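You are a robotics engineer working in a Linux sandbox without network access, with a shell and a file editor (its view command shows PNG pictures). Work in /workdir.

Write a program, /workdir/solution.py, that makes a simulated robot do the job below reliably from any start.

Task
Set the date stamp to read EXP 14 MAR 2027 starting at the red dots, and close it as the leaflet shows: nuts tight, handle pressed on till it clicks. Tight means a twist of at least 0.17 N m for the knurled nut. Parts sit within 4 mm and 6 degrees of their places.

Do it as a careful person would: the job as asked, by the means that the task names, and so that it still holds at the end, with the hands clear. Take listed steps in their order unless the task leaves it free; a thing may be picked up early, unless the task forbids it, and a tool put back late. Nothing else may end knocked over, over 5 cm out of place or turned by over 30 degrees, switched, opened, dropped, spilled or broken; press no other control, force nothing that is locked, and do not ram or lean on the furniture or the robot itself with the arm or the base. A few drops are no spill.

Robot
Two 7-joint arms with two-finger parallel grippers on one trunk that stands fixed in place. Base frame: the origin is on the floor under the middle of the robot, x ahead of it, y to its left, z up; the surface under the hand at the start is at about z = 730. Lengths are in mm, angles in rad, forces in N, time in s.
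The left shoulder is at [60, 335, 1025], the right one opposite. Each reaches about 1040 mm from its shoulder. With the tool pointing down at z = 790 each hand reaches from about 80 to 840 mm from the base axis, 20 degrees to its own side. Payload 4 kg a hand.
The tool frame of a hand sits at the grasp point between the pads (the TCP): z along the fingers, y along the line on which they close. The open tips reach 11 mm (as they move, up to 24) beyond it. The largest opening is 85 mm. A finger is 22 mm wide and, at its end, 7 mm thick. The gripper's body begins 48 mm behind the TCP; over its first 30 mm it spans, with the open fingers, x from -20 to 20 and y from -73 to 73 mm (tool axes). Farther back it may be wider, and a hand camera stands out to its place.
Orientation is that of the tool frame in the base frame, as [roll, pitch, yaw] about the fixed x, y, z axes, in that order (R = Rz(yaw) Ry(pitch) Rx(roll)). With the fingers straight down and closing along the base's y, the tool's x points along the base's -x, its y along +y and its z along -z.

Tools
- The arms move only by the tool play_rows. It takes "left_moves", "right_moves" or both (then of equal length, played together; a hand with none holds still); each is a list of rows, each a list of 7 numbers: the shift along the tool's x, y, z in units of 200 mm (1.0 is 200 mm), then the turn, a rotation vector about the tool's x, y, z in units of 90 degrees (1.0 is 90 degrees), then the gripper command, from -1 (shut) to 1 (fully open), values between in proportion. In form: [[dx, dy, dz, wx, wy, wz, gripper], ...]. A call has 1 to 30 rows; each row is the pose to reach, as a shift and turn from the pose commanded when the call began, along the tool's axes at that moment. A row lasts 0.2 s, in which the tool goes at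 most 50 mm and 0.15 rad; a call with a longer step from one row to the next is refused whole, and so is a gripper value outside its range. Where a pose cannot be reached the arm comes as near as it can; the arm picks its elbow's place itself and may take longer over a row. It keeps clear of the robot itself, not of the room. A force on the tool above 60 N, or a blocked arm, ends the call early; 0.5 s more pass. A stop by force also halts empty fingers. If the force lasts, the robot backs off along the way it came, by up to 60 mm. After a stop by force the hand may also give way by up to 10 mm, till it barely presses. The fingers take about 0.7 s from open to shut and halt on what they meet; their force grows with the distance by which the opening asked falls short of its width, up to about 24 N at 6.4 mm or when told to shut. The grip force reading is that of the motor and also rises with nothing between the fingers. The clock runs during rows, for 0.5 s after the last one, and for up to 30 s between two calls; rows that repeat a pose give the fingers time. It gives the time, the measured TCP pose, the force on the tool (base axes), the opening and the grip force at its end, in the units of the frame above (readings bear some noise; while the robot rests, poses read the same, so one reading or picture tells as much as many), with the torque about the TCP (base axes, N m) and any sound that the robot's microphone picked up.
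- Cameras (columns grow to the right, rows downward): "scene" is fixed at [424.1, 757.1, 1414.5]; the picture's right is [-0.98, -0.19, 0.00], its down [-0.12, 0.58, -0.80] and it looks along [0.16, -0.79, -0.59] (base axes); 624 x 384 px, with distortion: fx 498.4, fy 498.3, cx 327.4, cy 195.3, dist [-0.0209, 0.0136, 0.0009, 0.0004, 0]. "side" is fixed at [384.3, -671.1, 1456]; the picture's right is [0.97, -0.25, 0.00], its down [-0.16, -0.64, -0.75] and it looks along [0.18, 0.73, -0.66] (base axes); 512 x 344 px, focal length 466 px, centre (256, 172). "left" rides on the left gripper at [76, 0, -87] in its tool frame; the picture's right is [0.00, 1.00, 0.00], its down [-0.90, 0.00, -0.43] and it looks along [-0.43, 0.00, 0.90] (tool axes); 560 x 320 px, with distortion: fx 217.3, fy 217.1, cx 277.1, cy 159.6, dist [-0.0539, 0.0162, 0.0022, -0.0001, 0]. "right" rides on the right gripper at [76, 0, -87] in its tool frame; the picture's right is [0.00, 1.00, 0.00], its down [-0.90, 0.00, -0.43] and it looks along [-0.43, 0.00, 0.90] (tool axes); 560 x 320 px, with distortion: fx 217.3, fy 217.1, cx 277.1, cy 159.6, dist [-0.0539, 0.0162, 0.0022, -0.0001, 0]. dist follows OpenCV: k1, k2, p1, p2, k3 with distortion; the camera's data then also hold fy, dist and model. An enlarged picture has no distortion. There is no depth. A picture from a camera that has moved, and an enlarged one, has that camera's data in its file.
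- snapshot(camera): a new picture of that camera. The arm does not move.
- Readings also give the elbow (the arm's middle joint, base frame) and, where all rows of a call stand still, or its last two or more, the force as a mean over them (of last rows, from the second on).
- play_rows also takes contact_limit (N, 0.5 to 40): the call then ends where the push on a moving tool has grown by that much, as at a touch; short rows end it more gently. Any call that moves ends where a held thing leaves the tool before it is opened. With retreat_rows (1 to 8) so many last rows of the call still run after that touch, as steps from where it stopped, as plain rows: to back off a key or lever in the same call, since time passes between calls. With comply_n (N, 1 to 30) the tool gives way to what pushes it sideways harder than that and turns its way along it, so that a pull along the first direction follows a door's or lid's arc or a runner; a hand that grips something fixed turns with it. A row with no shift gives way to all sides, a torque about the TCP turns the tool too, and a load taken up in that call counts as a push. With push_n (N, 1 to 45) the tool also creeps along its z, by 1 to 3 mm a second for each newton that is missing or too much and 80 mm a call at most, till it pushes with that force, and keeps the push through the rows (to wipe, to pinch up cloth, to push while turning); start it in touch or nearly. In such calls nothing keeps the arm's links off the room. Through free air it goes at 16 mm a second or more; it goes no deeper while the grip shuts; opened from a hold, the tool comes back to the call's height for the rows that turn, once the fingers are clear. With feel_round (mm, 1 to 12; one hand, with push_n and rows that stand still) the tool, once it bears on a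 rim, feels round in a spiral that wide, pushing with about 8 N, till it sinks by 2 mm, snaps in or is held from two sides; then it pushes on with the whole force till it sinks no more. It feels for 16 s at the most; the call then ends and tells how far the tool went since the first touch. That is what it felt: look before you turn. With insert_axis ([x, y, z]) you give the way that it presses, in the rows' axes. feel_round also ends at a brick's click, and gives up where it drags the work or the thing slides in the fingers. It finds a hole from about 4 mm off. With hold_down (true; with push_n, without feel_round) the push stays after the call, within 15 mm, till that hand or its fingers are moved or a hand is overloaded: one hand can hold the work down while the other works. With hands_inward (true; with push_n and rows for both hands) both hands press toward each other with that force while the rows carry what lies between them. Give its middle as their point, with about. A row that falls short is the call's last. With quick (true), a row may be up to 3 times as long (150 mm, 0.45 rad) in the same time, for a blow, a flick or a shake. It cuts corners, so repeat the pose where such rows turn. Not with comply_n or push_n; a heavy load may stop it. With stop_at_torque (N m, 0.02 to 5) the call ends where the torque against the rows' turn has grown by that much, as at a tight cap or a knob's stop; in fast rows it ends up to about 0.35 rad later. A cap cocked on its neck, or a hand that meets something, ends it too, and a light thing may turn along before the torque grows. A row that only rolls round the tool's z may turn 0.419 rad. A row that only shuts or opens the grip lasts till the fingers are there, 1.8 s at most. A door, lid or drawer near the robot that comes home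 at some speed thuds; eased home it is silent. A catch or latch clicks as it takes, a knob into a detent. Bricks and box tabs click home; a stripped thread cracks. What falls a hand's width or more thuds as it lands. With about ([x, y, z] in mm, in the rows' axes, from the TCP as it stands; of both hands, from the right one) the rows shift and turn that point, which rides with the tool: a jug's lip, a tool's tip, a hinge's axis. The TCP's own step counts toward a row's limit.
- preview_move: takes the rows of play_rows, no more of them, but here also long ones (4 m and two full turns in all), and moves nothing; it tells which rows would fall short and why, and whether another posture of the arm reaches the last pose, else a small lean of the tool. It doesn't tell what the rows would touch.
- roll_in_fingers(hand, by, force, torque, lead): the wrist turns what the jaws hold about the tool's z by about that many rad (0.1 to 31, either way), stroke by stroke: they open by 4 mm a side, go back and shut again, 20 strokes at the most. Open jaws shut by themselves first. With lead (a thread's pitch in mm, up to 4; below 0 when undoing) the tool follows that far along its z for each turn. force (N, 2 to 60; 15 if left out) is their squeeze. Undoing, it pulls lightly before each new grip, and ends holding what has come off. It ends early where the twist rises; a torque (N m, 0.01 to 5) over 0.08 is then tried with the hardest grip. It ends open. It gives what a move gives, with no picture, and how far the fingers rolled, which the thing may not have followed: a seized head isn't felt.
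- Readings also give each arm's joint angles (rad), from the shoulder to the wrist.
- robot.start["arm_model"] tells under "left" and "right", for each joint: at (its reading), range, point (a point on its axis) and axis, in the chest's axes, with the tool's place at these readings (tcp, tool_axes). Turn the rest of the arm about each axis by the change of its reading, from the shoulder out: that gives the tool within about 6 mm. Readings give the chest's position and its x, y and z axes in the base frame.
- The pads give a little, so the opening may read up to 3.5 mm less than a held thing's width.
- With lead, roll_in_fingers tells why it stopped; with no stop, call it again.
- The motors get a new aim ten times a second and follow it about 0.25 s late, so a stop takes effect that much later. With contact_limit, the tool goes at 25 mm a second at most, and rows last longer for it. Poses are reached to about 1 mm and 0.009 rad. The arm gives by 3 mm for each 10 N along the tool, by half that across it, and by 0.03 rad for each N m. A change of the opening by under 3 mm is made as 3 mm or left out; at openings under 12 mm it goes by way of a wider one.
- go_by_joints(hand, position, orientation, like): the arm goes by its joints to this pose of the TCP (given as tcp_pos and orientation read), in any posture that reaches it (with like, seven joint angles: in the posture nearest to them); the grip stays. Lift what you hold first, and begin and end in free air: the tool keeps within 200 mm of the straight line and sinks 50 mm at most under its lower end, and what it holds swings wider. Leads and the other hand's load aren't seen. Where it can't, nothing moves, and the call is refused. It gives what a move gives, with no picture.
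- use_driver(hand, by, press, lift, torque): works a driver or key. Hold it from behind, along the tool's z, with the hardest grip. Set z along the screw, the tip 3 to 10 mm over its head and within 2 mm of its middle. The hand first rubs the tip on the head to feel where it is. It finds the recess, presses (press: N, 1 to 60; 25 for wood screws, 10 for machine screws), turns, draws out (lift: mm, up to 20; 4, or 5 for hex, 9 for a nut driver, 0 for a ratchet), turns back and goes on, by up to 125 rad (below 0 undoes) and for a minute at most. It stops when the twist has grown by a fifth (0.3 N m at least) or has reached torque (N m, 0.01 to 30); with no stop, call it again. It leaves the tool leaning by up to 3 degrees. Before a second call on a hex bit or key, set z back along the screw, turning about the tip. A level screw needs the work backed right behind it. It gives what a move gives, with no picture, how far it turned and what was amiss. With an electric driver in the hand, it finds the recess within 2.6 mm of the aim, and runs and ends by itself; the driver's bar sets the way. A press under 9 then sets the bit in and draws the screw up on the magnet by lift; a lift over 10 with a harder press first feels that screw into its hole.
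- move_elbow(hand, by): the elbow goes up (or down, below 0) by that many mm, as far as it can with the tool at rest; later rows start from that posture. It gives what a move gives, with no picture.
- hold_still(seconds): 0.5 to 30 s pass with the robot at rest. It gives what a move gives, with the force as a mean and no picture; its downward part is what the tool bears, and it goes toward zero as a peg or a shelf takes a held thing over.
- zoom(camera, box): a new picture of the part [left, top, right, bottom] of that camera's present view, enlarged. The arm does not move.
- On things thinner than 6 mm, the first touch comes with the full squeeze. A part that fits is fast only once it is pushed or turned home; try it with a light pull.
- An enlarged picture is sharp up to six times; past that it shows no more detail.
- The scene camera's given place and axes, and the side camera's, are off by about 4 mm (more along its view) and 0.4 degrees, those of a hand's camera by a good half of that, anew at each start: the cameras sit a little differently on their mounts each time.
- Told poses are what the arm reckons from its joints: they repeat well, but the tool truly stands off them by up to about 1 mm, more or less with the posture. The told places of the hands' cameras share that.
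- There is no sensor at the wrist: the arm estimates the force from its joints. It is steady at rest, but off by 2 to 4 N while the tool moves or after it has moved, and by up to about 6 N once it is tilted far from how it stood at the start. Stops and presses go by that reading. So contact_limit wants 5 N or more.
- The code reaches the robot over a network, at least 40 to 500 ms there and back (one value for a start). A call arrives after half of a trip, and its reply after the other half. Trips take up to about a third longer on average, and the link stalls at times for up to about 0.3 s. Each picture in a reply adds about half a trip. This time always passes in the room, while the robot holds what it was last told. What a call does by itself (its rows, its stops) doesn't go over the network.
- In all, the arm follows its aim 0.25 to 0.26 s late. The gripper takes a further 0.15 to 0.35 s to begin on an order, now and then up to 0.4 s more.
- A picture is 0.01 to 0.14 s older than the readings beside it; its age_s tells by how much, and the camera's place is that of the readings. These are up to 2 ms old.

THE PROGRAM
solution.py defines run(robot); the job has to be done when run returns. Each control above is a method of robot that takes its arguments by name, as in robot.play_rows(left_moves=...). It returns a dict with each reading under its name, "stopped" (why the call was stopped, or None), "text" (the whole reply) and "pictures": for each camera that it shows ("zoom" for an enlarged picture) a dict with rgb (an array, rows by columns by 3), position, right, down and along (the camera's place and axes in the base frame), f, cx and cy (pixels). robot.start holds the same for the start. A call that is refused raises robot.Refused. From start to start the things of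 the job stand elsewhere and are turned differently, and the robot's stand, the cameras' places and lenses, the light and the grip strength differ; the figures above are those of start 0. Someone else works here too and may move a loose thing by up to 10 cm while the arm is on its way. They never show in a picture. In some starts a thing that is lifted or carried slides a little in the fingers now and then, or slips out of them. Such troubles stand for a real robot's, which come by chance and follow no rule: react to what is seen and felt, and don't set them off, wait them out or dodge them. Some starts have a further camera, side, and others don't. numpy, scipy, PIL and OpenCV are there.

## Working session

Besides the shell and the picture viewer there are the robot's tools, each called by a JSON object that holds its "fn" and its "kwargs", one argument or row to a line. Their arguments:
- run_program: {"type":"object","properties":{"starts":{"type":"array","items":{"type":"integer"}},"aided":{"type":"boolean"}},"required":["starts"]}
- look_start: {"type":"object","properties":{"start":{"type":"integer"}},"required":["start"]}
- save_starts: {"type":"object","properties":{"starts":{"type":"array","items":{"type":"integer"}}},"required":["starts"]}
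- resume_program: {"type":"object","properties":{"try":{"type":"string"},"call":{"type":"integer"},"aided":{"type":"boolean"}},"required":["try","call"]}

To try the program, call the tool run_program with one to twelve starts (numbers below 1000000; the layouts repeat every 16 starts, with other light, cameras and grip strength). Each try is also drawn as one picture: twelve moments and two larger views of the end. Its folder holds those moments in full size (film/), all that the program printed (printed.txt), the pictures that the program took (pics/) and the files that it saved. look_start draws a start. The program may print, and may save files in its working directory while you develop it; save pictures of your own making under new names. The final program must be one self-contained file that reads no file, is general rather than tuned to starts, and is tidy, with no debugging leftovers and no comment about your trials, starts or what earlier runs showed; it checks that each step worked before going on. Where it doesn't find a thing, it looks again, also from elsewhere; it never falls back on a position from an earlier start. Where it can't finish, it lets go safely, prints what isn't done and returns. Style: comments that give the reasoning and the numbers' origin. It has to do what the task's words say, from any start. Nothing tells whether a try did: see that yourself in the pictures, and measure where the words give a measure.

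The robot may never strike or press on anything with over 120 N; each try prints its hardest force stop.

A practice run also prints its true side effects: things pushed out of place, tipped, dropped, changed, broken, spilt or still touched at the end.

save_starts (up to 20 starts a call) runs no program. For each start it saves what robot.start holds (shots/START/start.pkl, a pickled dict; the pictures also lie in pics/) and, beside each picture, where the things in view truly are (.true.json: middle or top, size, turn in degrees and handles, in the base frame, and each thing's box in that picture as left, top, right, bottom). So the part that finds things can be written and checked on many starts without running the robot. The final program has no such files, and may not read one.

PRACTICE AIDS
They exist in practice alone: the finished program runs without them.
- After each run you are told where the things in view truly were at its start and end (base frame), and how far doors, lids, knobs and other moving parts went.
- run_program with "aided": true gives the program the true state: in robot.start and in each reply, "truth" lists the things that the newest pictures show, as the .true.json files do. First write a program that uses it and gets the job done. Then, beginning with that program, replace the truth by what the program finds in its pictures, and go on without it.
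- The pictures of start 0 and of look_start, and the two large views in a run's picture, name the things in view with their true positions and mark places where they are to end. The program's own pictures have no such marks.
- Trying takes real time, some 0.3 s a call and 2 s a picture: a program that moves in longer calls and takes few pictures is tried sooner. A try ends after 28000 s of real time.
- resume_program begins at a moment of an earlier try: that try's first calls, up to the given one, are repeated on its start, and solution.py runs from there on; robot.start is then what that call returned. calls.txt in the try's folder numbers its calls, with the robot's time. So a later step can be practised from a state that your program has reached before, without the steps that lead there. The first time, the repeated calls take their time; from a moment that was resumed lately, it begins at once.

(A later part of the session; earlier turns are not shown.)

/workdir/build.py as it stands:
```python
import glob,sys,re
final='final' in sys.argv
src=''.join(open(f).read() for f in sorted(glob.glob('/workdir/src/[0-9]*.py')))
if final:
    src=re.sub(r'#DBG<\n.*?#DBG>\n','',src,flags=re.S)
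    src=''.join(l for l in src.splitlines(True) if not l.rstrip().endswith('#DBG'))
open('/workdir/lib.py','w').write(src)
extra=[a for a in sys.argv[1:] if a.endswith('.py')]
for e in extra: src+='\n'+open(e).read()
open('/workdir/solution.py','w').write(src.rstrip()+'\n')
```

{"fn": "run_program", "kwargs": {
  "starts": [0,2,3,5,8,9,10,11,12,13,14,15],
  "aided": true
}}

```text
start 0: the program crashed; ended at 18 s after 4 calls; force stops 0; side effects: none; picture: runs/009_start0/film.png
truly, at the start (base frame, mm): expiry type block middle [659.0, -268.0, 758.0], turned -38.0 degrees; figure one type block middle [650.0, -100.0, 758.0], turned -10.0 degrees; figure four type block middle [553.0, -260.0, 758.0], turned 112.0 degrees; march type block middle [508.0, -7.0, 758.0], turned -164.0 degrees; figure two type block middle [707.0, -149.0, 758.0], turned -24.0 degrees; figure zero type block middle [497.0, 248.0, 758.0], turned 35.0 degrees; figure two type block middle [631.0, 81.0, 758.0], turned 61.0 degrees; figure seven type block middle [750.0, 313.0, 758.0], turned -7.0 degrees; brass wedge middle [665.0, 285.0, 756.0], turned 176.0 degrees; clear back plate middle [772.0, 55.0, 755.0], turned 102.0 degrees; knurled nut middle [794.0, 320.0, 748.0], turned 83.0 degrees; knurled nut middle [797.0, 214.0, 748.0], turned -61.0 degrees; stamp handle middle [757.0, -116.0, 757.0], turned 86.0 degrees; figure five type block middle [565.0, 60.0, 758.0], turned -87.0 degrees; may type block middle [555.0, -140.0, 758.0], turned -95.0 degrees; figure three type block middle [645.0, -215.0, 758.0], turned -90.0 degrees
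truly, at the end (base frame, mm): expiry type block middle [659.0, -268.0, 758.0], turned -38.0 degrees; figure one type block middle [650.0, -100.0, 758.0], turned -10.0 degrees; figure four type block middle [553.0, -260.0, 758.0], turned 112.0 degrees; march type block middle [508.0, -7.0, 758.0], turned -164.0 degrees; figure two type block middle [707.0, -149.0, 758.0], turned -24.0 degrees; figure zero type block middle [497.0, 248.0, 758.0], turned 35.0 degrees; figure two type block middle [631.0, 81.0, 758.0], turned 61.0 degrees; figure seven type block middle [750.0, 313.0, 758.0], turned -7.0 degrees; brass wedge middle [665.0, 285.0, 756.0], turned 176.0 degrees; clear back plate middle [772.0, 55.0, 755.0], turned 102.0 degrees; knurled nut middle [794.0, 320.0, 748.0], turned 83.0 degrees; knurled nut middle [797.0, 214.0, 748.0], turned -61.0 degrees; stamp handle middle [757.0, -116.0, 757.0], turned 86.0 degrees
Traceback (most recent call last):
  File "solution.py", line 337, in run
    a=arms[1]; t=vp(np.array([680,0,760]),500,180,15); a.swing(t,a.posture(t)); a.picture((640,0,760),900); a.picture((640,0,760),450)
                                                       ~~~~~~~^^^^^^^^^^^^^^^^
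  File "solution.py", line 261, in swing
    reply = self.link.call("go_by_joints", hand=self.name, position=at(goal).tolist(), like=joints.tolist(),
                                                                                            ^^^^^^^^^^^^^
AttributeError: 'NoneType' object has no attribute 'tolist'

start 2: the program crashed; ended at 18 s after 4 calls; force stops 0; side effects: none; picture: runs/009_start2/film.png
truly, at the start (base frame, mm): expiry type block middle [513.0, -263.0, 758.0], turned -21.0 degrees; figure one type block middle [625.0, 120.0, 758.0], turned -44.0 degrees; figure four type block middle [607.0, -106.0, 758.0], turned 66.0 degrees; march type block middle [507.0, 66.0, 758.0], turned 164.0 degrees; figure two type block middle [629.0, 78.0, 758.0], turned -68.0 degrees; figure zero type block middle [508.0, -100.0, 758.0], turned -172.0 degrees; figure two type block middle [720.0, 337.0, 745.0], turned -90.0 degrees; figure seven type block middle [794.0, 208.0, 758.0], turned 53.0 degrees; brass wedge middle [496.0, -219.0, 756.0], turned -155.0 degrees; clear back plate middle [749.0, 11.0, 755.0], turned -86.0 degrees; knurled nut middle [807.0, 272.0, 748.0], turned 15.0 degrees; knurled nut middle [716.0, 197.0, 748.0], turned -115.0 degrees; stamp handle middle [714.0, -143.0, 757.0], turned 77.0 degrees; may type block middle [555.0, -140.0, 758.0], turned -95.0 degrees; figure three type block middle [645.0, -215.0, 758.0], turned -90.0 degrees; figure five type block middle [565.0, 60.0, 758.0], turned -87.0 degrees
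truly, at the end (base frame, mm): expiry type block middle [513.0, -263.0, 758.0], turned -21.0 degrees; figure one type block middle [625.0, 120.0, 758.0], turned -44.0 degrees; figure four type block middle [607.0, -106.0, 758.0], turned 66.0 degrees; march type block middle [507.0, 66.0, 758.0], turned 164.0 degrees; figure two type block middle [629.0, 78.0, 758.0], turned -68.0 degrees; figure zero type block middle [508.0, -100.0, 758.0], turned -172.0 degrees; figure two type block middle [720.0, 337.0, 745.0], turned -90.0 degrees; figure seven type block middle [794.0, 208.0, 758.0], turned 53.0 degrees; brass wedge middle [496.0, -219.0, 756.0], turned -155.0 degrees; clear back plate middle [749.0, 11.0, 755.0], turned -86.0 degrees; knurled nut middle [807.0, 272.0, 748.0], turned 15.0 degrees; knurled nut middle [716.0, 197.0, 748.0], turned -115.0 degrees; stamp handle middle [714.0, -143.0, 757.0], turned 77.0 degrees
Traceback (most recent call last):
  File "solution.py", line 337, in run
    a=arms[1]; t=vp(np.array([680,0,760]),500,180,15); a.swing(t,a.posture(t)); a.picture((640,0,760),900); a.picture((640,0,760),450)
                                                       ~~~~~~~^^^^^^^^^^^^^^^^
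  File "solution.py", line 261, in swing
    reply = self.link.call("go_by_joints", hand=self.name, position=at(goal).tolist(), like=joints.tolist(),
                                                                                            ^^^^^^^^^^^^^
AttributeError: 'NoneType' object has no attribute 'tolist'

start 3: the program crashed; ended at 18 s after 4 calls; force stops 0; side effects: none; picture: runs/009_start3/film.png
truly, at the start (base frame, mm): expiry type block middle [729.0, 51.0, 758.0], turned 104.0 degrees; figure one type block middle [282.0, -59.0, 758.0], turned 49.0 degrees; figure four type block middle [437.0, -98.0, 758.0], turned -46.0 degrees; march type block middle [327.0, -146.0, 758.0], turned -154.0 degrees; figure two type block middle [696.0, -10.0, 758.0], turned -46.0 degrees; figure zero type block middle [633.0, -17.0, 758.0], turned 145.0 degrees; figure two type block middle [437.0, 32.0, 758.0], turned 137.0 degrees; figure seven type block middle [608.0, -140.0, 758.0], turned -121.0 degrees; brass wedge middle [640.0, -82.0, 756.0], turned -54.0 degrees; clear back plate middle [598.0, 123.0, 755.0], turned 171.0 degrees; knurled nut middle [327.0, 168.0, 748.0], turned 86.0 degrees; knurled nut middle [397.0, 56.0, 748.0], turned 75.0 degrees; stamp handle middle [755.0, 144.0, 757.0], turned 87.0 degrees; leaflet middle [575.0, 284.0, 875.0], turned 0.0 degrees; green work board middle [575.0, 120.0, 740.0], turned 0.0 degrees; stamp frame middle [575.0, 45.0, 772.0], turned 0.0 degrees
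truly, at the end (base frame, mm): expiry type block middle [729.0, 51.0, 758.0], turned 104.0 degrees; figure one type block middle [282.0, -59.0, 758.0], turned 49.0 degrees; figure four type block middle [437.0, -98.0, 758.0], turned -46.0 degrees; march type block middle [327.0, -146.0, 758.0], turned -154.0 degrees; figure two type block middle [696.0, -10.0, 758.0], turned -46.0 degrees; figure zero type block middle [633.0, -17.0, 758.0], turned 145.0 degrees; figure two type block middle [437.0, 32.0, 758.0], turned 137.0 degrees; figure seven type block middle [608.0, -140.0, 758.0], turned -121.0 degrees; brass wedge middle [640.0, -82.0, 756.0], turned -54.0 degrees; clear back plate middle [598.0, 123.0, 755.0], turned 171.0 degrees; knurled nut middle [327.0, 168.0, 748.0], turned 86.0 degrees; knurled nut middle [397.0, 56.0, 748.0], turned 75.0 degrees; stamp handle middle [755.0, 144.0, 757.0], turned 87.0 degrees; leaflet middle [575.0, 284.0, 875.0], turned 0.0 degrees; door lever middle [-12.0, 572.0, 1021.0], turned to -0.0 degrees (shut 0.0, open 40.0)
truly, parts that move: door lever turns from 0 (shut) to 40 (open) degrees: -0 at the start, -0 to -0 on the way, -0 at the end
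Traceback (most recent call last):
  File "solution.py", line 337, in run
    a=arms[1]; t=vp(np.array([680,0,760]),500,180,15); a.swing(t,a.posture(t)); a.picture((640,0,760),900); a.picture((640,0,760),450)
                                                       ~~~~~~~^^^^^^^^^^^^^^^^
  File "solution.py", line 261, in swing
    reply = self.link.call("go_by_joints", hand=self.name, position=at(goal).tolist(), like=joints.tolist(),
                                                                                            ^^^^^^^^^^^^^
AttributeError: 'NoneType' object has no attribute 'tolist'

start 5: the program crashed; ended at 19 s after 4 calls; force stops 0; side effects: none; picture: runs/009_start5/film.png
truly, at the start (base frame, mm): expiry type block middle [605.0, 16.0, 758.0], turned -95.0 degrees; figure one type block middle [717.0, 120.0, 758.0], turned 144.0 degrees; figure four type block middle [651.0, -42.0, 758.0], turned -161.0 degrees; march type block middle [608.0, 208.0, 758.0], turned 74.0 degrees; figure two type block middle [498.0, -310.0, 758.0], turned -131.0 degrees; figure zero type block middle [715.0, -179.0, 758.0], turned -107.0 degrees; figure two type block middle [628.0, 67.0, 758.0], turned 89.0 degrees; figure seven type block middle [512.0, -15.0, 758.0], turned 167.0 degrees; brass wedge middle [497.0, -266.0, 756.0], turned 54.0 degrees; clear back plate middle [790.0, -25.0, 755.0], turned -90.0 degrees; knurled nut middle [725.0, 274.0, 748.0], turned 64.0 degrees; knurled nut middle [736.0, 173.0, 748.0], turned 25.0 degrees; stamp handle middle [711.0, -234.0, 757.0], turned 71.0 degrees; may type block middle [555.0, -190.0, 758.0], turned -95.0 degrees; figure three type block middle [645.0, -265.0, 758.0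], turned -90.0 degrees; figure five type block middle [565.0, 10.0, 758.0], turned -87.0 degrees
truly, at the end (base frame, mm): expiry type block middle [605.0, 16.0, 758.0], turned -95.0 degrees; figure one type block middle [717.0, 120.0, 758.0], turned 144.0 degrees; figure four type block middle [651.0, -42.0, 758.0], turned -161.0 degrees; march type block middle [608.0, 208.0, 758.0], turned 74.0 degrees; figure two type block middle [498.0, -310.0, 758.0], turned -131.0 degrees; figure zero type block middle [715.0, -179.0, 758.0], turned -107.0 degrees; figure two type block middle [628.0, 67.0, 758.0], turned 89.0 degrees; figure seven type block middle [512.0, -15.0, 758.0], turned 167.0 degrees; brass wedge middle [497.0, -266.0, 756.0], turned 54.0 degrees; clear back plate middle [790.0, -25.0, 755.0], turned -90.0 degrees; knurled nut middle [725.0, 274.0, 748.0], turned 64.0 degrees; knurled nut middle [736.0, 173.0, 748.0], turned 25.0 degrees; stamp handle middle [711.0, -234.0, 757.0], turned 71.0 degrees
Traceback (most recent call last):
  File "solution.py", line 337, in run
    a=arms[1]; t=vp(np.array([680,0,760]),500,180,15); a.swing(t,a.posture(t)); a.picture((640,0,760),900); a.picture((640,0,760),450)
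                                                       ~~~~~~~^^^^^^^^^^^^^^^^
  File "solution.py", line 261, in swing
    reply = self.link.call("go_by_joints", hand=self.name, position=at(goal).tolist(), like=joints.tolist(),
                                                                                            ^^^^^^^^^^^^^
AttributeError: 'NoneType' object has no attribute 'tolist'

start 8: the program crashed; ended at 20 s after 4 calls; force stops 0; side effects: none; picture: runs/009_start8/film.png
truly, at the start (base frame, mm): expiry type block middle [625.0, -116.0, 758.0], turned 45.0 degrees; figure one type block middle [503.0, 197.0, 758.0], turned 144.0 degrees; figure four type block middle [702.0, -368.0, 737.0], turned -123.0 degrees; march type block middle [792.0, 161.0, 758.0], turned 97.0 degrees; figure two type block middle [718.0, -305.0, 758.0], turned -119.0 degrees; figure zero type block middle [515.0, -165.0, 758.0], turned 154.0 degrees; figure two type block middle [498.0, 255.0, 758.0], turned -114.0 degrees; figure seven type block middle [580.0, 189.0, 758.0], turned 20.0 degrees; brass wedge middle [582.0, 69.0, 756.0], turned 156.0 degrees; clear back plate middle [790.0, -25.0, 755.0], turned -90.0 degrees; knurled nut middle [781.0, 260.0, 748.0], turned 176.0 degrees; knurled nut middle [727.0, 180.0, 748.0], turned -132.0 degrees; stamp handle middle [757.0, -255.0, 757.0], turned -28.0 degrees; may type block middle [555.0, -190.0, 758.0], turned -95.0 degrees; figure three type block middle [645.0, -265.0, 758.0], turned -90.0 degrees; figure five type block middle [565.0, 10.0, 758.0], turned -87.0 degrees
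truly, at the end (base frame, mm): expiry type block middle [625.0, -116.0, 758.0], turned 45.0 degrees; figure one type block middle [503.0, 197.0, 758.0], turned 144.0 degrees; figure four type block middle [702.0, -368.0, 737.0], turned -123.0 degrees; march type block middle [792.0, 161.0, 758.0], turned 97.0 degrees; figure two type block middle [718.0, -305.0, 758.0], turned -119.0 degrees; figure zero type block middle [515.0, -165.0, 758.0], turned 154.0 degrees; figure two type block middle [498.0, 255.0, 758.0], turned -114.0 degrees; figure seven type block middle [580.0, 189.0, 758.0], turned 20.0 degrees; brass wedge middle [582.0, 69.0, 756.0], turned 156.0 degrees; clear back plate middle [790.0, -25.0, 755.0], turned -90.0 degrees; knurled nut middle [781.0, 260.0, 748.0], turned 176.0 degrees; knurled nut middle [727.0, 180.0, 748.0], turned -132.0 degrees; stamp handle middle [757.0, -255.0, 757.0], turned -28.0 degrees
Traceback (most recent call last):
  File "solution.py", line 337, in run
    a=arms[1]; t=vp(np.array([680,0,760]),500,180,15); a.swing(t,a.posture(t)); a.picture((640,0,760),900); a.picture((640,0,760),450)
                                                       ~~~~~~~^^^^^^^^^^^^^^^^
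  File "solution.py", line 261, in swing
    reply = self.link.call("go_by_joints", hand=self.name, position=at(goal).tolist(), like=joints.tolist(),
                                                                                            ^^^^^^^^^^^^^
AttributeError: 'NoneType' object has no attribute 'tolist'

start 9: the program crashed; ended at 19 s after 4 calls; force stops 0; side effects: none; picture: runs/009_start9/film.png
truly, at the start (base frame, mm): expiry type block middle [651.0, -209.0, 758.0], turned 25.0 degrees; figure one type block middle [574.0, 73.0, 758.0], turned -59.0 degrees; figure four type block middle [711.0, -189.0, 758.0], turned 6.0 degrees; march type block middle [633.0, 217.0, 758.0], turned -165.0 degrees; figure two type block middle [526.0, -201.0, 758.0], turned -42.0 degrees; figure zero type block middle [537.0, -7.0, 758.0], turned -63.0 degrees; figure two type block middle [707.0, 229.0, 758.0], turned 100.0 degrees; figure seven type block middle [585.0, 342.0, 758.0], turned 79.0 degrees; brass wedge middle [728.0, -126.0, 756.0], turned -178.0 degrees; clear back plate middle [774.0, 75.0, 755.0], turned -89.0 degrees; knurled nut middle [727.0, 361.0, 748.0], turned 153.0 degrees; knurled nut middle [718.0, 300.0, 748.0], turned -120.0 degrees; stamp handle middle [779.0, -140.0, 757.0], turned -132.0 degrees; may type block middle [555.0, -90.0, 758.0], turned -95.0 degrees; figure three type block middle [645.0, -165.0, 758.0], turned -90.0 degrees; figure five type block middle [565.0, 110.0, 758.0], turned -87.0 degrees
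truly, at the end (base frame, mm): expiry type block middle [651.0, -209.0, 758.0], turned 25.0 degrees; figure one type block middle [574.0, 73.0, 758.0], turned -59.0 degrees; figure four type block middle [711.0, -189.0, 758.0], turned 6.0 degrees; march type block middle [633.0, 217.0, 758.0], turned -165.0 degrees; figure two type block middle [526.0, -201.0, 758.0], turned -42.0 degrees; figure zero type block middle [537.0, -7.0, 758.0], turned -63.0 degrees; figure two type block middle [707.0, 229.0, 758.0], turned 100.0 degrees; figure seven type block middle [585.0, 342.0, 758.0], turned 79.0 degrees; brass wedge middle [728.0, -126.0, 756.0], turned -178.0 degrees; clear back plate middle [774.0, 75.0, 755.0], turned -89.0 degrees; knurled nut middle [727.0, 361.0, 748.0], turned 153.0 degrees; knurled nut middle [718.0, 300.0, 748.0], turned -120.0 degrees; stamp handle middle [779.0, -140.0, 757.0], turned -132.0 degrees
Traceback (most recent call last):
  File "solution.py", line 337, in run
    a=arms[1]; t=vp(np.array([680,0,760]),500,180,15); a.swing(t,a.posture(t)); a.picture((640,0,760),900); a.picture((640,0,760),450)
                                                       ~~~~~~~^^^^^^^^^^^^^^^^
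  File "solution.py", line 261, in swing
    reply = self.link.call("go_by_joints", hand=self.name, position=at(goal).tolist(), like=joints.tolist(),
                                                                                            ^^^^^^^^^^^^^
AttributeError: 'NoneType' object has no attribute 'tolist'

start 10: the program crashed; ended at 20 s after 4 calls; force stops 0; side effects: none; picture: runs/009_start10/film.png
truly, at the start (base frame, mm): expiry type block middle [607.0, -300.0, 746.0], turned 66.0 degrees; figure one type block middle [635.0, 311.0, 758.0], turned 81.0 degrees; figure four type block middle [605.0, -164.0, 758.0], turned -162.0 degrees; march type block middle [597.0, 178.0, 758.0], turned 130.0 degrees; figure two type block middle [632.0, 37.0, 758.0], turned 111.0 degrees; figure zero type block middle [503.0, -111.0, 758.0], turned -144.0 degrees; figure two type block middle [634.0, 107.0, 758.0], turned 123.0 degrees; figure seven type block middle [752.0, 147.0, 758.0], turned 104.0 degrees; brass wedge middle [565.0, -87.0, 756.0], turned -82.0 degrees; clear back plate middle [799.0, 80.0, 755.0], turned 89.0 degrees; knurled nut middle [817.0, 270.0, 748.0], turned 147.0 degrees; knurled nut middle [713.0, 219.0, 748.0], turned -17.0 degrees; stamp handle middle [739.0, -137.0, 757.0], turned -156.0 degrees; may type block middle [555.0, -140.0, 758.0], turned -95.0 degrees; figure three type block middle [645.0, -215.0, 758.0], turned -90.0 degrees; figure five type block middle [565.0, 60.0, 758.0], turned -87.0 degrees
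truly, at the end (base frame, mm): expiry type block middle [607.0, -300.0, 746.0], turned 66.0 degrees; figure one type block middle [635.0, 311.0, 758.0], turned 81.0 degrees; figure four type block middle [605.0, -164.0, 758.0], turned -162.0 degrees; march type block middle [597.0, 178.0, 758.0], turned 130.0 degrees; figure two type block middle [632.0, 37.0, 758.0], turned 111.0 degrees; figure zero type block middle [503.0, -111.0, 758.0], turned -144.0 degrees; figure two type block middle [634.0, 107.0, 758.0], turned 123.0 degrees; figure seven type block middle [752.0, 147.0, 758.0], turned 104.0 degrees; brass wedge middle [565.0, -87.0, 756.0], turned -82.0 degrees; clear back plate middle [799.0, 80.0, 755.0], turned 89.0 degrees; knurled nut middle [817.0, 270.0, 748.0], turned 147.0 degrees; knurled nut middle [713.0, 219.0, 748.0], turned -17.0 degrees; stamp handle middle [739.0, -137.0, 757.0], turned -156.0 degrees
Traceback (most recent call last):
  File "solution.py", line 337, in run
    a=arms[1]; t=vp(np.array([680,0,760]),500,180,15); a.swing(t,a.posture(t)); a.picture((640,0,760),900); a.picture((640,0,760),450)
                                                       ~~~~~~~^^^^^^^^^^^^^^^^
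  File "solution.py", line 261, in swing
    reply = self.link.call("go_by_joints", hand=self.name, position=at(goal).tolist(), like=joints.tolist(),
                                                                                            ^^^^^^^^^^^^^
AttributeError: 'NoneType' object has no attribute 'tolist'

start 11: the program crashed; ended at 19 s after 4 calls; force stops 0; side effects: none; picture: runs/009_start11/film.png
truly, at the start (base frame, mm): expiry type block middle [450.0, -133.0, 758.0], turned 115.0 degrees; figure one type block middle [344.0, 95.0, 758.0], turned 50.0 degrees; figure four type block middle [342.0, -126.0, 758.0], turned 77.0 degrees; march type block middle [501.0, -128.0, 758.0], turned -121.0 degrees; figure two type block middle [729.0, -133.0, 758.0], turned 39.0 degrees; figure zero type block middle [376.0, 8.0, 758.0], turned 136.0 degrees; figure two type block middle [479.0, 96.0, 758.0], turned 147.0 degrees; figure seven type block middle [597.0, -112.0, 758.0], turned 58.0 degrees; brass wedge middle [878.0, -80.0, 756.0], turned -84.0 degrees; clear back plate middle [575.0, 140.0, 755.0], turned 0.0 degrees; knurled nut middle [294.0, 131.0, 748.0], turned 105.0 degrees; knurled nut middle [417.0, 130.0, 748.0], turned -117.0 degrees; stamp handle middle [793.0, 113.0, 757.0], turned 161.0 degrees; leaflet middle [575.0, 284.0, 875.0], turned 0.0 degrees; green work board middle [575.0, 120.0, 740.0], turned 0.0 degrees; stamp frame middle [575.0, 45.0, 772.0], turned 0.0 degrees
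truly, at the end (base frame, mm): expiry type block middle [450.0, -133.0, 758.0], turned 115.0 degrees; figure one type block middle [344.0, 95.0, 758.0], turned 50.0 degrees; figure four type block middle [342.0, -126.0, 758.0], turned 77.0 degrees; march type block middle [501.0, -128.0, 758.0], turned -121.0 degrees; figure two type block middle [729.0, -133.0, 758.0], turned 39.0 degrees; figure zero type block middle [376.0, 8.0, 758.0], turned 136.0 degrees; figure two type block middle [479.0, 96.0, 758.0], turned 147.0 degrees; figure seven type block middle [597.0, -112.0, 758.0], turned 58.0 degrees; brass wedge middle [878.0, -80.0, 756.0], turned -84.0 degrees; clear back plate middle [575.0, 140.0, 755.0], turned 0.0 degrees; knurled nut middle [294.0, 131.0, 748.0], turned 105.0 degrees; knurled nut middle [417.0, 130.0, 748.0], turned -117.0 degrees; stamp handle middle [793.0, 113.0, 757.0], turned 161.0 degrees; leaflet middle [575.0, 284.0, 875.0], turned 0.0 degrees; door lever middle [-12.0, 572.0, 1021.0], turned to -0.0 degrees (shut 0.0, open 40.0)
truly, parts that move: door lever turns from 0 (shut) to 40 (open) degrees: -0 at the start, -0 to -0 on the way, -0 at the end
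Traceback (most recent call last):
  File "solution.py", line 337, in run
    a=arms[1]; t=vp(np.array([680,0,760]),500,180,15); a.swing(t,a.posture(t)); a.picture((640,0,760),900); a.picture((640,0,760),450)
                                                       ~~~~~~~^^^^^^^^^^^^^^^^
  File "solution.py", line 261, in swing
    reply = self.link.call("go_by_joints", hand=self.name, position=at(goal).tolist(), like=joints.tolist(),
                                                                                            ^^^^^^^^^^^^^
AttributeError: 'NoneType' object has no attribute 'tolist'

start 12: the program crashed; ended at 20 s after 4 calls; force stops 0; side effects: none; picture: runs/009_start12/film.png
truly, at the start (base frame, mm): expiry type block middle [669.0, -75.0, 758.0], turned -38.0 degrees; figure one type block middle [347.0, -9.0, 758.0], turned 160.0 degrees; figure four type block middle [465.0, 12.0, 758.0], turned -79.0 degrees; march type block middle [651.0, -124.0, 758.0], turned -137.0 degrees; figure two type block middle [884.0, 68.0, 758.0], turned -46.0 degrees; figure zero type block middle [512.0, -175.0, 758.0], turned -35.0 degrees; figure two type block middle [445.0, 88.0, 758.0], turned -31.0 degrees; figure seven type block middle [373.0, -118.0, 758.0], turned 34.0 degrees; brass wedge middle [834.0, -100.0, 756.0], turned 155.0 degrees; clear back plate middle [625.0, 90.0, 755.0], turned 0.0 degrees; knurled nut middle [367.0, 120.0, 748.0], turned -59.0 degrees; knurled nut middle [394.0, 47.0, 748.0], turned -175.0 degrees; stamp handle middle [853.0, 24.0, 757.0], turned 159.0 degrees; leaflet middle [625.0, 234.0, 875.0], turned 0.0 degrees; figure five type block middle [590.0, -135.0, 758.0], turned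 3.0 degrees; stamp frame middle [625.0, -5.0, 772.0], turned 0.0 degrees
truly, at the end (base frame, mm): expiry type block middle [669.0, -75.0, 758.0], turned -38.0 degrees; figure one type block middle [347.0, -9.0, 758.0], turned 160.0 degrees; figure four type block middle [465.0, 12.0, 758.0], turned -79.0 degrees; march type block middle [651.0, -124.0, 758.0], turned -137.0 degrees; figure two type block middle [884.0, 68.0, 758.0], turned -46.0 degrees; figure zero type block middle [512.0, -175.0, 758.0], turned -35.0 degrees; figure two type block middle [445.0, 88.0, 758.0], turned -31.0 degrees; figure seven type block middle [373.0, -118.0, 758.0], turned 34.0 degrees; brass wedge middle [834.0, -100.0, 756.0], turned 155.0 degrees; clear back plate middle [625.0, 90.0, 755.0], turned 0.0 degrees; knurled nut middle [367.0, 120.0, 748.0], turned -59.0 degrees; knurled nut middle [394.0, 47.0, 748.0], turned -175.0 degrees; stamp handle middle [853.0, 24.0, 757.0], turned 159.0 degrees; door lever middle [38.0, 522.0, 1021.0], turned to -0.0 degrees (shut 0.0, open 40.0)
truly, parts that move: door lever turns from 0 (shut) to 40 (open) degrees: -0 at the start, -0 to -0 on the way, -0 at the end
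Traceback (most recent call last):
  File "solution.py", line 337, in run
    a=arms[1]; t=vp(np.array([680,0,760]),500,180,15); a.swing(t,a.posture(t)); a.picture((640,0,760),900); a.picture((640,0,760),450)
                                                       ~~~~~~~^^^^^^^^^^^^^^^^
  File "solution.py", line 261, in swing
    reply = self.link.call("go_by_joints", hand=self.name, position=at(goal).tolist(), like=joints.tolist(),
                                                                                            ^^^^^^^^^^^^^
AttributeError: 'NoneType' object has no attribute 'tolist'

start 13: the program crashed; ended at 19 s after 4 calls; force stops 0; side effects: none; picture: runs/009_start13/film.png
truly, at the start (base frame, mm): expiry type block middle [597.0, 27.0, 758.0], turned 9.0 degrees; figure one type block middle [724.0, 136.0, 758.0], turned -80.0 degrees; figure four type block middle [542.0, -133.0, 758.0], turned 76.0 degrees; march type block middle [707.0, 175.0, 758.0], turned 100.0 degrees; figure two type block middle [692.0, -259.0, 758.0], turned -99.0 degrees; figure zero type block middle [511.0, -222.0, 758.0], turned 174.0 degrees; figure two type block middle [567.0, -53.0, 758.0], turned 37.0 degrees; figure seven type block middle [632.0, -180.0, 758.0], turned -110.0 degrees; brass wedge middle [569.0, 119.0, 756.0], turned 168.0 degrees; clear back plate middle [799.0, -266.0, 755.0], turned -89.0 degrees; knurled nut middle [761.0, 177.0, 748.0], turned 133.0 degrees; knurled nut middle [788.0, 96.0, 748.0], turned 110.0 degrees; stamp handle middle [738.0, -299.0, 757.0], turned 156.0 degrees; may type block middle [555.0, -290.0, 758.0], turned -95.0 degrees; figure three type block middle [645.0, -365.0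, 758.0], turned -90.0 degrees; figure five type block middle [565.0, -90.0, 758.0], turned -87.0 degrees
truly, at the end (base frame, mm): expiry type block middle [597.0, 27.0, 758.0], turned 9.0 degrees; figure one type block middle [724.0, 136.0, 758.0], turned -80.0 degrees; figure four type block middle [542.0, -133.0, 758.0], turned 76.0 degrees; march type block middle [707.0, 175.0, 758.0], turned 100.0 degrees; figure two type block middle [692.0, -259.0, 758.0], turned -99.0 degrees; figure zero type block middle [511.0, -222.0, 758.0], turned 174.0 degrees; figure two type block middle [567.0, -53.0, 758.0], turned 37.0 degrees; figure seven type block middle [632.0, -180.0, 758.0], turned -110.0 degrees; brass wedge middle [569.0, 119.0, 756.0], turned 168.0 degrees; clear back plate middle [799.0, -266.0, 755.0], turned -89.0 degrees; knurled nut middle [761.0, 177.0, 748.0], turned 133.0 degrees; knurled nut middle [788.0, 96.0, 748.0], turned 110.0 degrees; stamp handle middle [738.0, -299.0, 757.0], turned 156.0 degrees
Traceback (most recent call last):
  File "solution.py", line 337, in run
    a=arms[1]; t=vp(np.array([680,0,760]),500,180,15); a.swing(t,a.posture(t)); a.picture((640,0,760),900); a.picture((640,0,760),450)
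                                                       ~~~~~~~^^^^^^^^^^^^^^^^
  File "solution.py", line 261, in swing
    reply = self.link.call("go_by_joints", hand=self.name, position=at(goal).tolist(), like=joints.tolist(),
                                                                                            ^^^^^^^^^^^^^
AttributeError: 'NoneType' object has no attribute 'tolist'

start 14: the program crashed; ended at 19 s after 4 calls; force stops 0; side effects: none; picture: runs/009_start14/film.png
truly, at the start (base frame, mm): expiry type block middle [787.0, -149.0, 758.0], turned -12.0 degrees; figure one type block middle [682.0, 273.0, 758.0], turned -5.0 degrees; figure four type block middle [499.0, 10.0, 758.0], turned 113.0 degrees; march type block middle [637.0, 39.0, 758.0], turned -27.0 degrees; figure two type block middle [562.0, 77.0, 758.0], turned -21.0 degrees; figure zero type block middle [504.0, 223.0, 758.0], turned -23.0 degrees; figure two type block middle [741.0, 158.0, 758.0], turned -122.0 degrees; figure seven type block middle [711.0, 354.0, 758.0], turned 29.0 degrees; brass wedge middle [712.0, -206.0, 756.0], turned -128.0 degrees; clear back plate middle [790.0, 75.0, 755.0], turned -90.0 degrees; knurled nut middle [727.0, 261.0, 748.0], turned -20.0 degrees; knurled nut middle [743.0, 212.0, 748.0], turned -155.0 degrees; stamp handle middle [724.0, -161.0, 757.0], turned -53.0 degrees; figure five type block middle [565.0, 110.0, 758.0], turned -87.0 degrees; stamp frame middle [695.0, 75.0, 772.0], turned -90.0 degrees; may type block middle [555.0, -90.0, 758.0], turned -95.0 degrees
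truly, at the end (base frame, mm): expiry type block middle [787.0, -149.0, 758.0], turned -12.0 degrees; figure one type block middle [682.0, 273.0, 758.0], turned -5.0 degrees; figure four type block middle [499.0, 10.0, 758.0], turned 113.0 degrees; march type block middle [637.0, 39.0, 758.0], turned -27.0 degrees; figure two type block middle [562.0, 77.0, 758.0], turned -21.0 degrees; figure zero type block middle [504.0, 223.0, 758.0], turned -23.0 degrees; figure two type block middle [741.0, 158.0, 758.0], turned -122.0 degrees; figure seven type block middle [711.0, 354.0, 758.0], turned 29.0 degrees; brass wedge middle [712.0, -206.0, 756.0], turned -128.0 degrees; clear back plate middle [790.0, 75.0, 755.0], turned -90.0 degrees; knurled nut middle [727.0, 261.0, 748.0], turned -20.0 degrees; knurled nut middle [743.0, 212.0, 748.0], turned -155.0 degrees; stamp handle middle [724.0, -161.0, 757.0], turned -53.0 degrees
Traceback (most recent call last):
  File "solution.py", line 337, in run
    a=arms[1]; t=vp(np.array([680,0,760]),500,180,15); a.swing(t,a.posture(t)); a.picture((640,0,760),900); a.picture((640,0,760),450)
                                                       ~~~~~~~^^^^^^^^^^^^^^^^
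  File "solution.py", line 261, in swing
    reply = self.link.call("go_by_joints", hand=self.name, position=at(goal).tolist(), like=joints.tolist(),
                                                                                            ^^^^^^^^^^^^^
AttributeError: 'NoneType' object has no attribute 'tolist'

start 15: the program crashed; ended at 20 s after 4 calls; force stops 0; side effects: none; picture: runs/009_start15/film.png
truly, at the start (base frame, mm): expiry type block middle [637.0, -37.0, 758.0], turned 102.0 degrees; figure one type block middle [753.0, 320.0, 758.0], turned 128.0 degrees; figure four type block middle [534.0, 194.0, 758.0], turned 54.0 degrees; march type block middle [803.0, 168.0, 758.0], turned 56.0 degrees; figure two type block middle [610.0, -179.0, 758.0], turned -6.0 degrees; figure zero type block middle [511.0, -49.0, 758.0], turned -46.0 degrees; figure two type block middle [603.0, 134.0, 758.0], turned 172.0 degrees; figure seven type block middle [589.0, 253.0, 758.0], turned -57.0 degrees; brass wedge middle [650.0, 27.0, 756.0], turned -133.0 degrees; clear back plate middle [790.0, 25.0, 755.0], turned -90.0 degrees; knurled nut middle [717.0, 176.0, 748.0], turned 86.0 degrees; knurled nut middle [745.0, 88.0, 748.0], turned -165.0 degrees; stamp handle middle [739.0, -115.0, 757.0], turned 135.0 degrees; may type block middle [555.0, -140.0, 758.0], turned -95.0 degrees; figure three type block middle [645.0, -215.0, 758.0], turned -90.0 degrees; figure five type block middle [565.0, 60.0, 758.0], turned -87.0 degrees
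truly, at the end (base frame, mm): expiry type block middle [637.0, -37.0, 758.0], turned 102.0 degrees; figure one type block middle [753.0, 320.0, 758.0], turned 128.0 degrees; figure four type block middle [534.0, 194.0, 758.0], turned 54.0 degrees; march type block middle [803.0, 168.0, 758.0], turned 56.0 degrees; figure two type block middle [610.0, -179.0, 758.0], turned -6.0 degrees; figure zero type block middle [511.0, -49.0, 758.0], turned -46.0 degrees; figure two type block middle [603.0, 134.0, 758.0], turned 172.0 degrees; figure seven type block middle [589.0, 253.0, 758.0], turned -57.0 degrees; brass wedge middle [650.0, 27.0, 756.0], turned -133.0 degrees; clear back plate middle [790.0, 25.0, 755.0], turned -90.0 degrees; knurled nut middle [717.0, 176.0, 748.0], turned 86.0 degrees; knurled nut middle [745.0, 88.0, 748.0], turned -165.0 degrees; stamp handle middle [739.0, -115.0, 757.0], turned 135.0 degrees
Traceback (most recent call last):
  File "solution.py", line 337, in run
    a=arms[1]; t=vp(np.array([680,0,760]),500,180,15); a.swing(t,a.posture(t)); a.picture((640,0,760),900); a.picture((640,0,760),450)
                                                       ~~~~~~~^^^^^^^^^^^^^^^^
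  File "solution.py", line 261, in swing
    reply = self.link.call("go_by_joints", hand=self.name, position=at(goal).tolist(), like=joints.tolist(),
                                                                                            ^^^^^^^^^^^^^
AttributeError: 'NoneType' object has no attribute 'tolist'
```

```bash
cd /workdir; df -h . | tail -1; du -sh runs; grep -h -c picture runs/009*/log.txt | tr '\n' ' '; grep -v "^  \[\|^view" runs/009*/log.txt | head -20
```

```text
/dev/vda        252G  1.7G   80G   3% /
298M	runs
0 0 0 0 0 0 0 0 0 0 0 0 
```

```bash
cd /workdir && ls && wc -l src/* exp1.py build.py
```

```text
__pycache__
base0.py
build.py
cal4.pkl
cal7.pkl
exp1.py
g1.py
g2.py
g3.py
geo.py
lib.py
mont.py
pics
runs
shots
solution.py
src
start0
t1.py
v
    3 src/00_head.py
  118 src/10_geometry.py
  198 src/30_arm.py
    2 src/40_picture.py
   46 exp1.py
   10 build.py
  377 total
```

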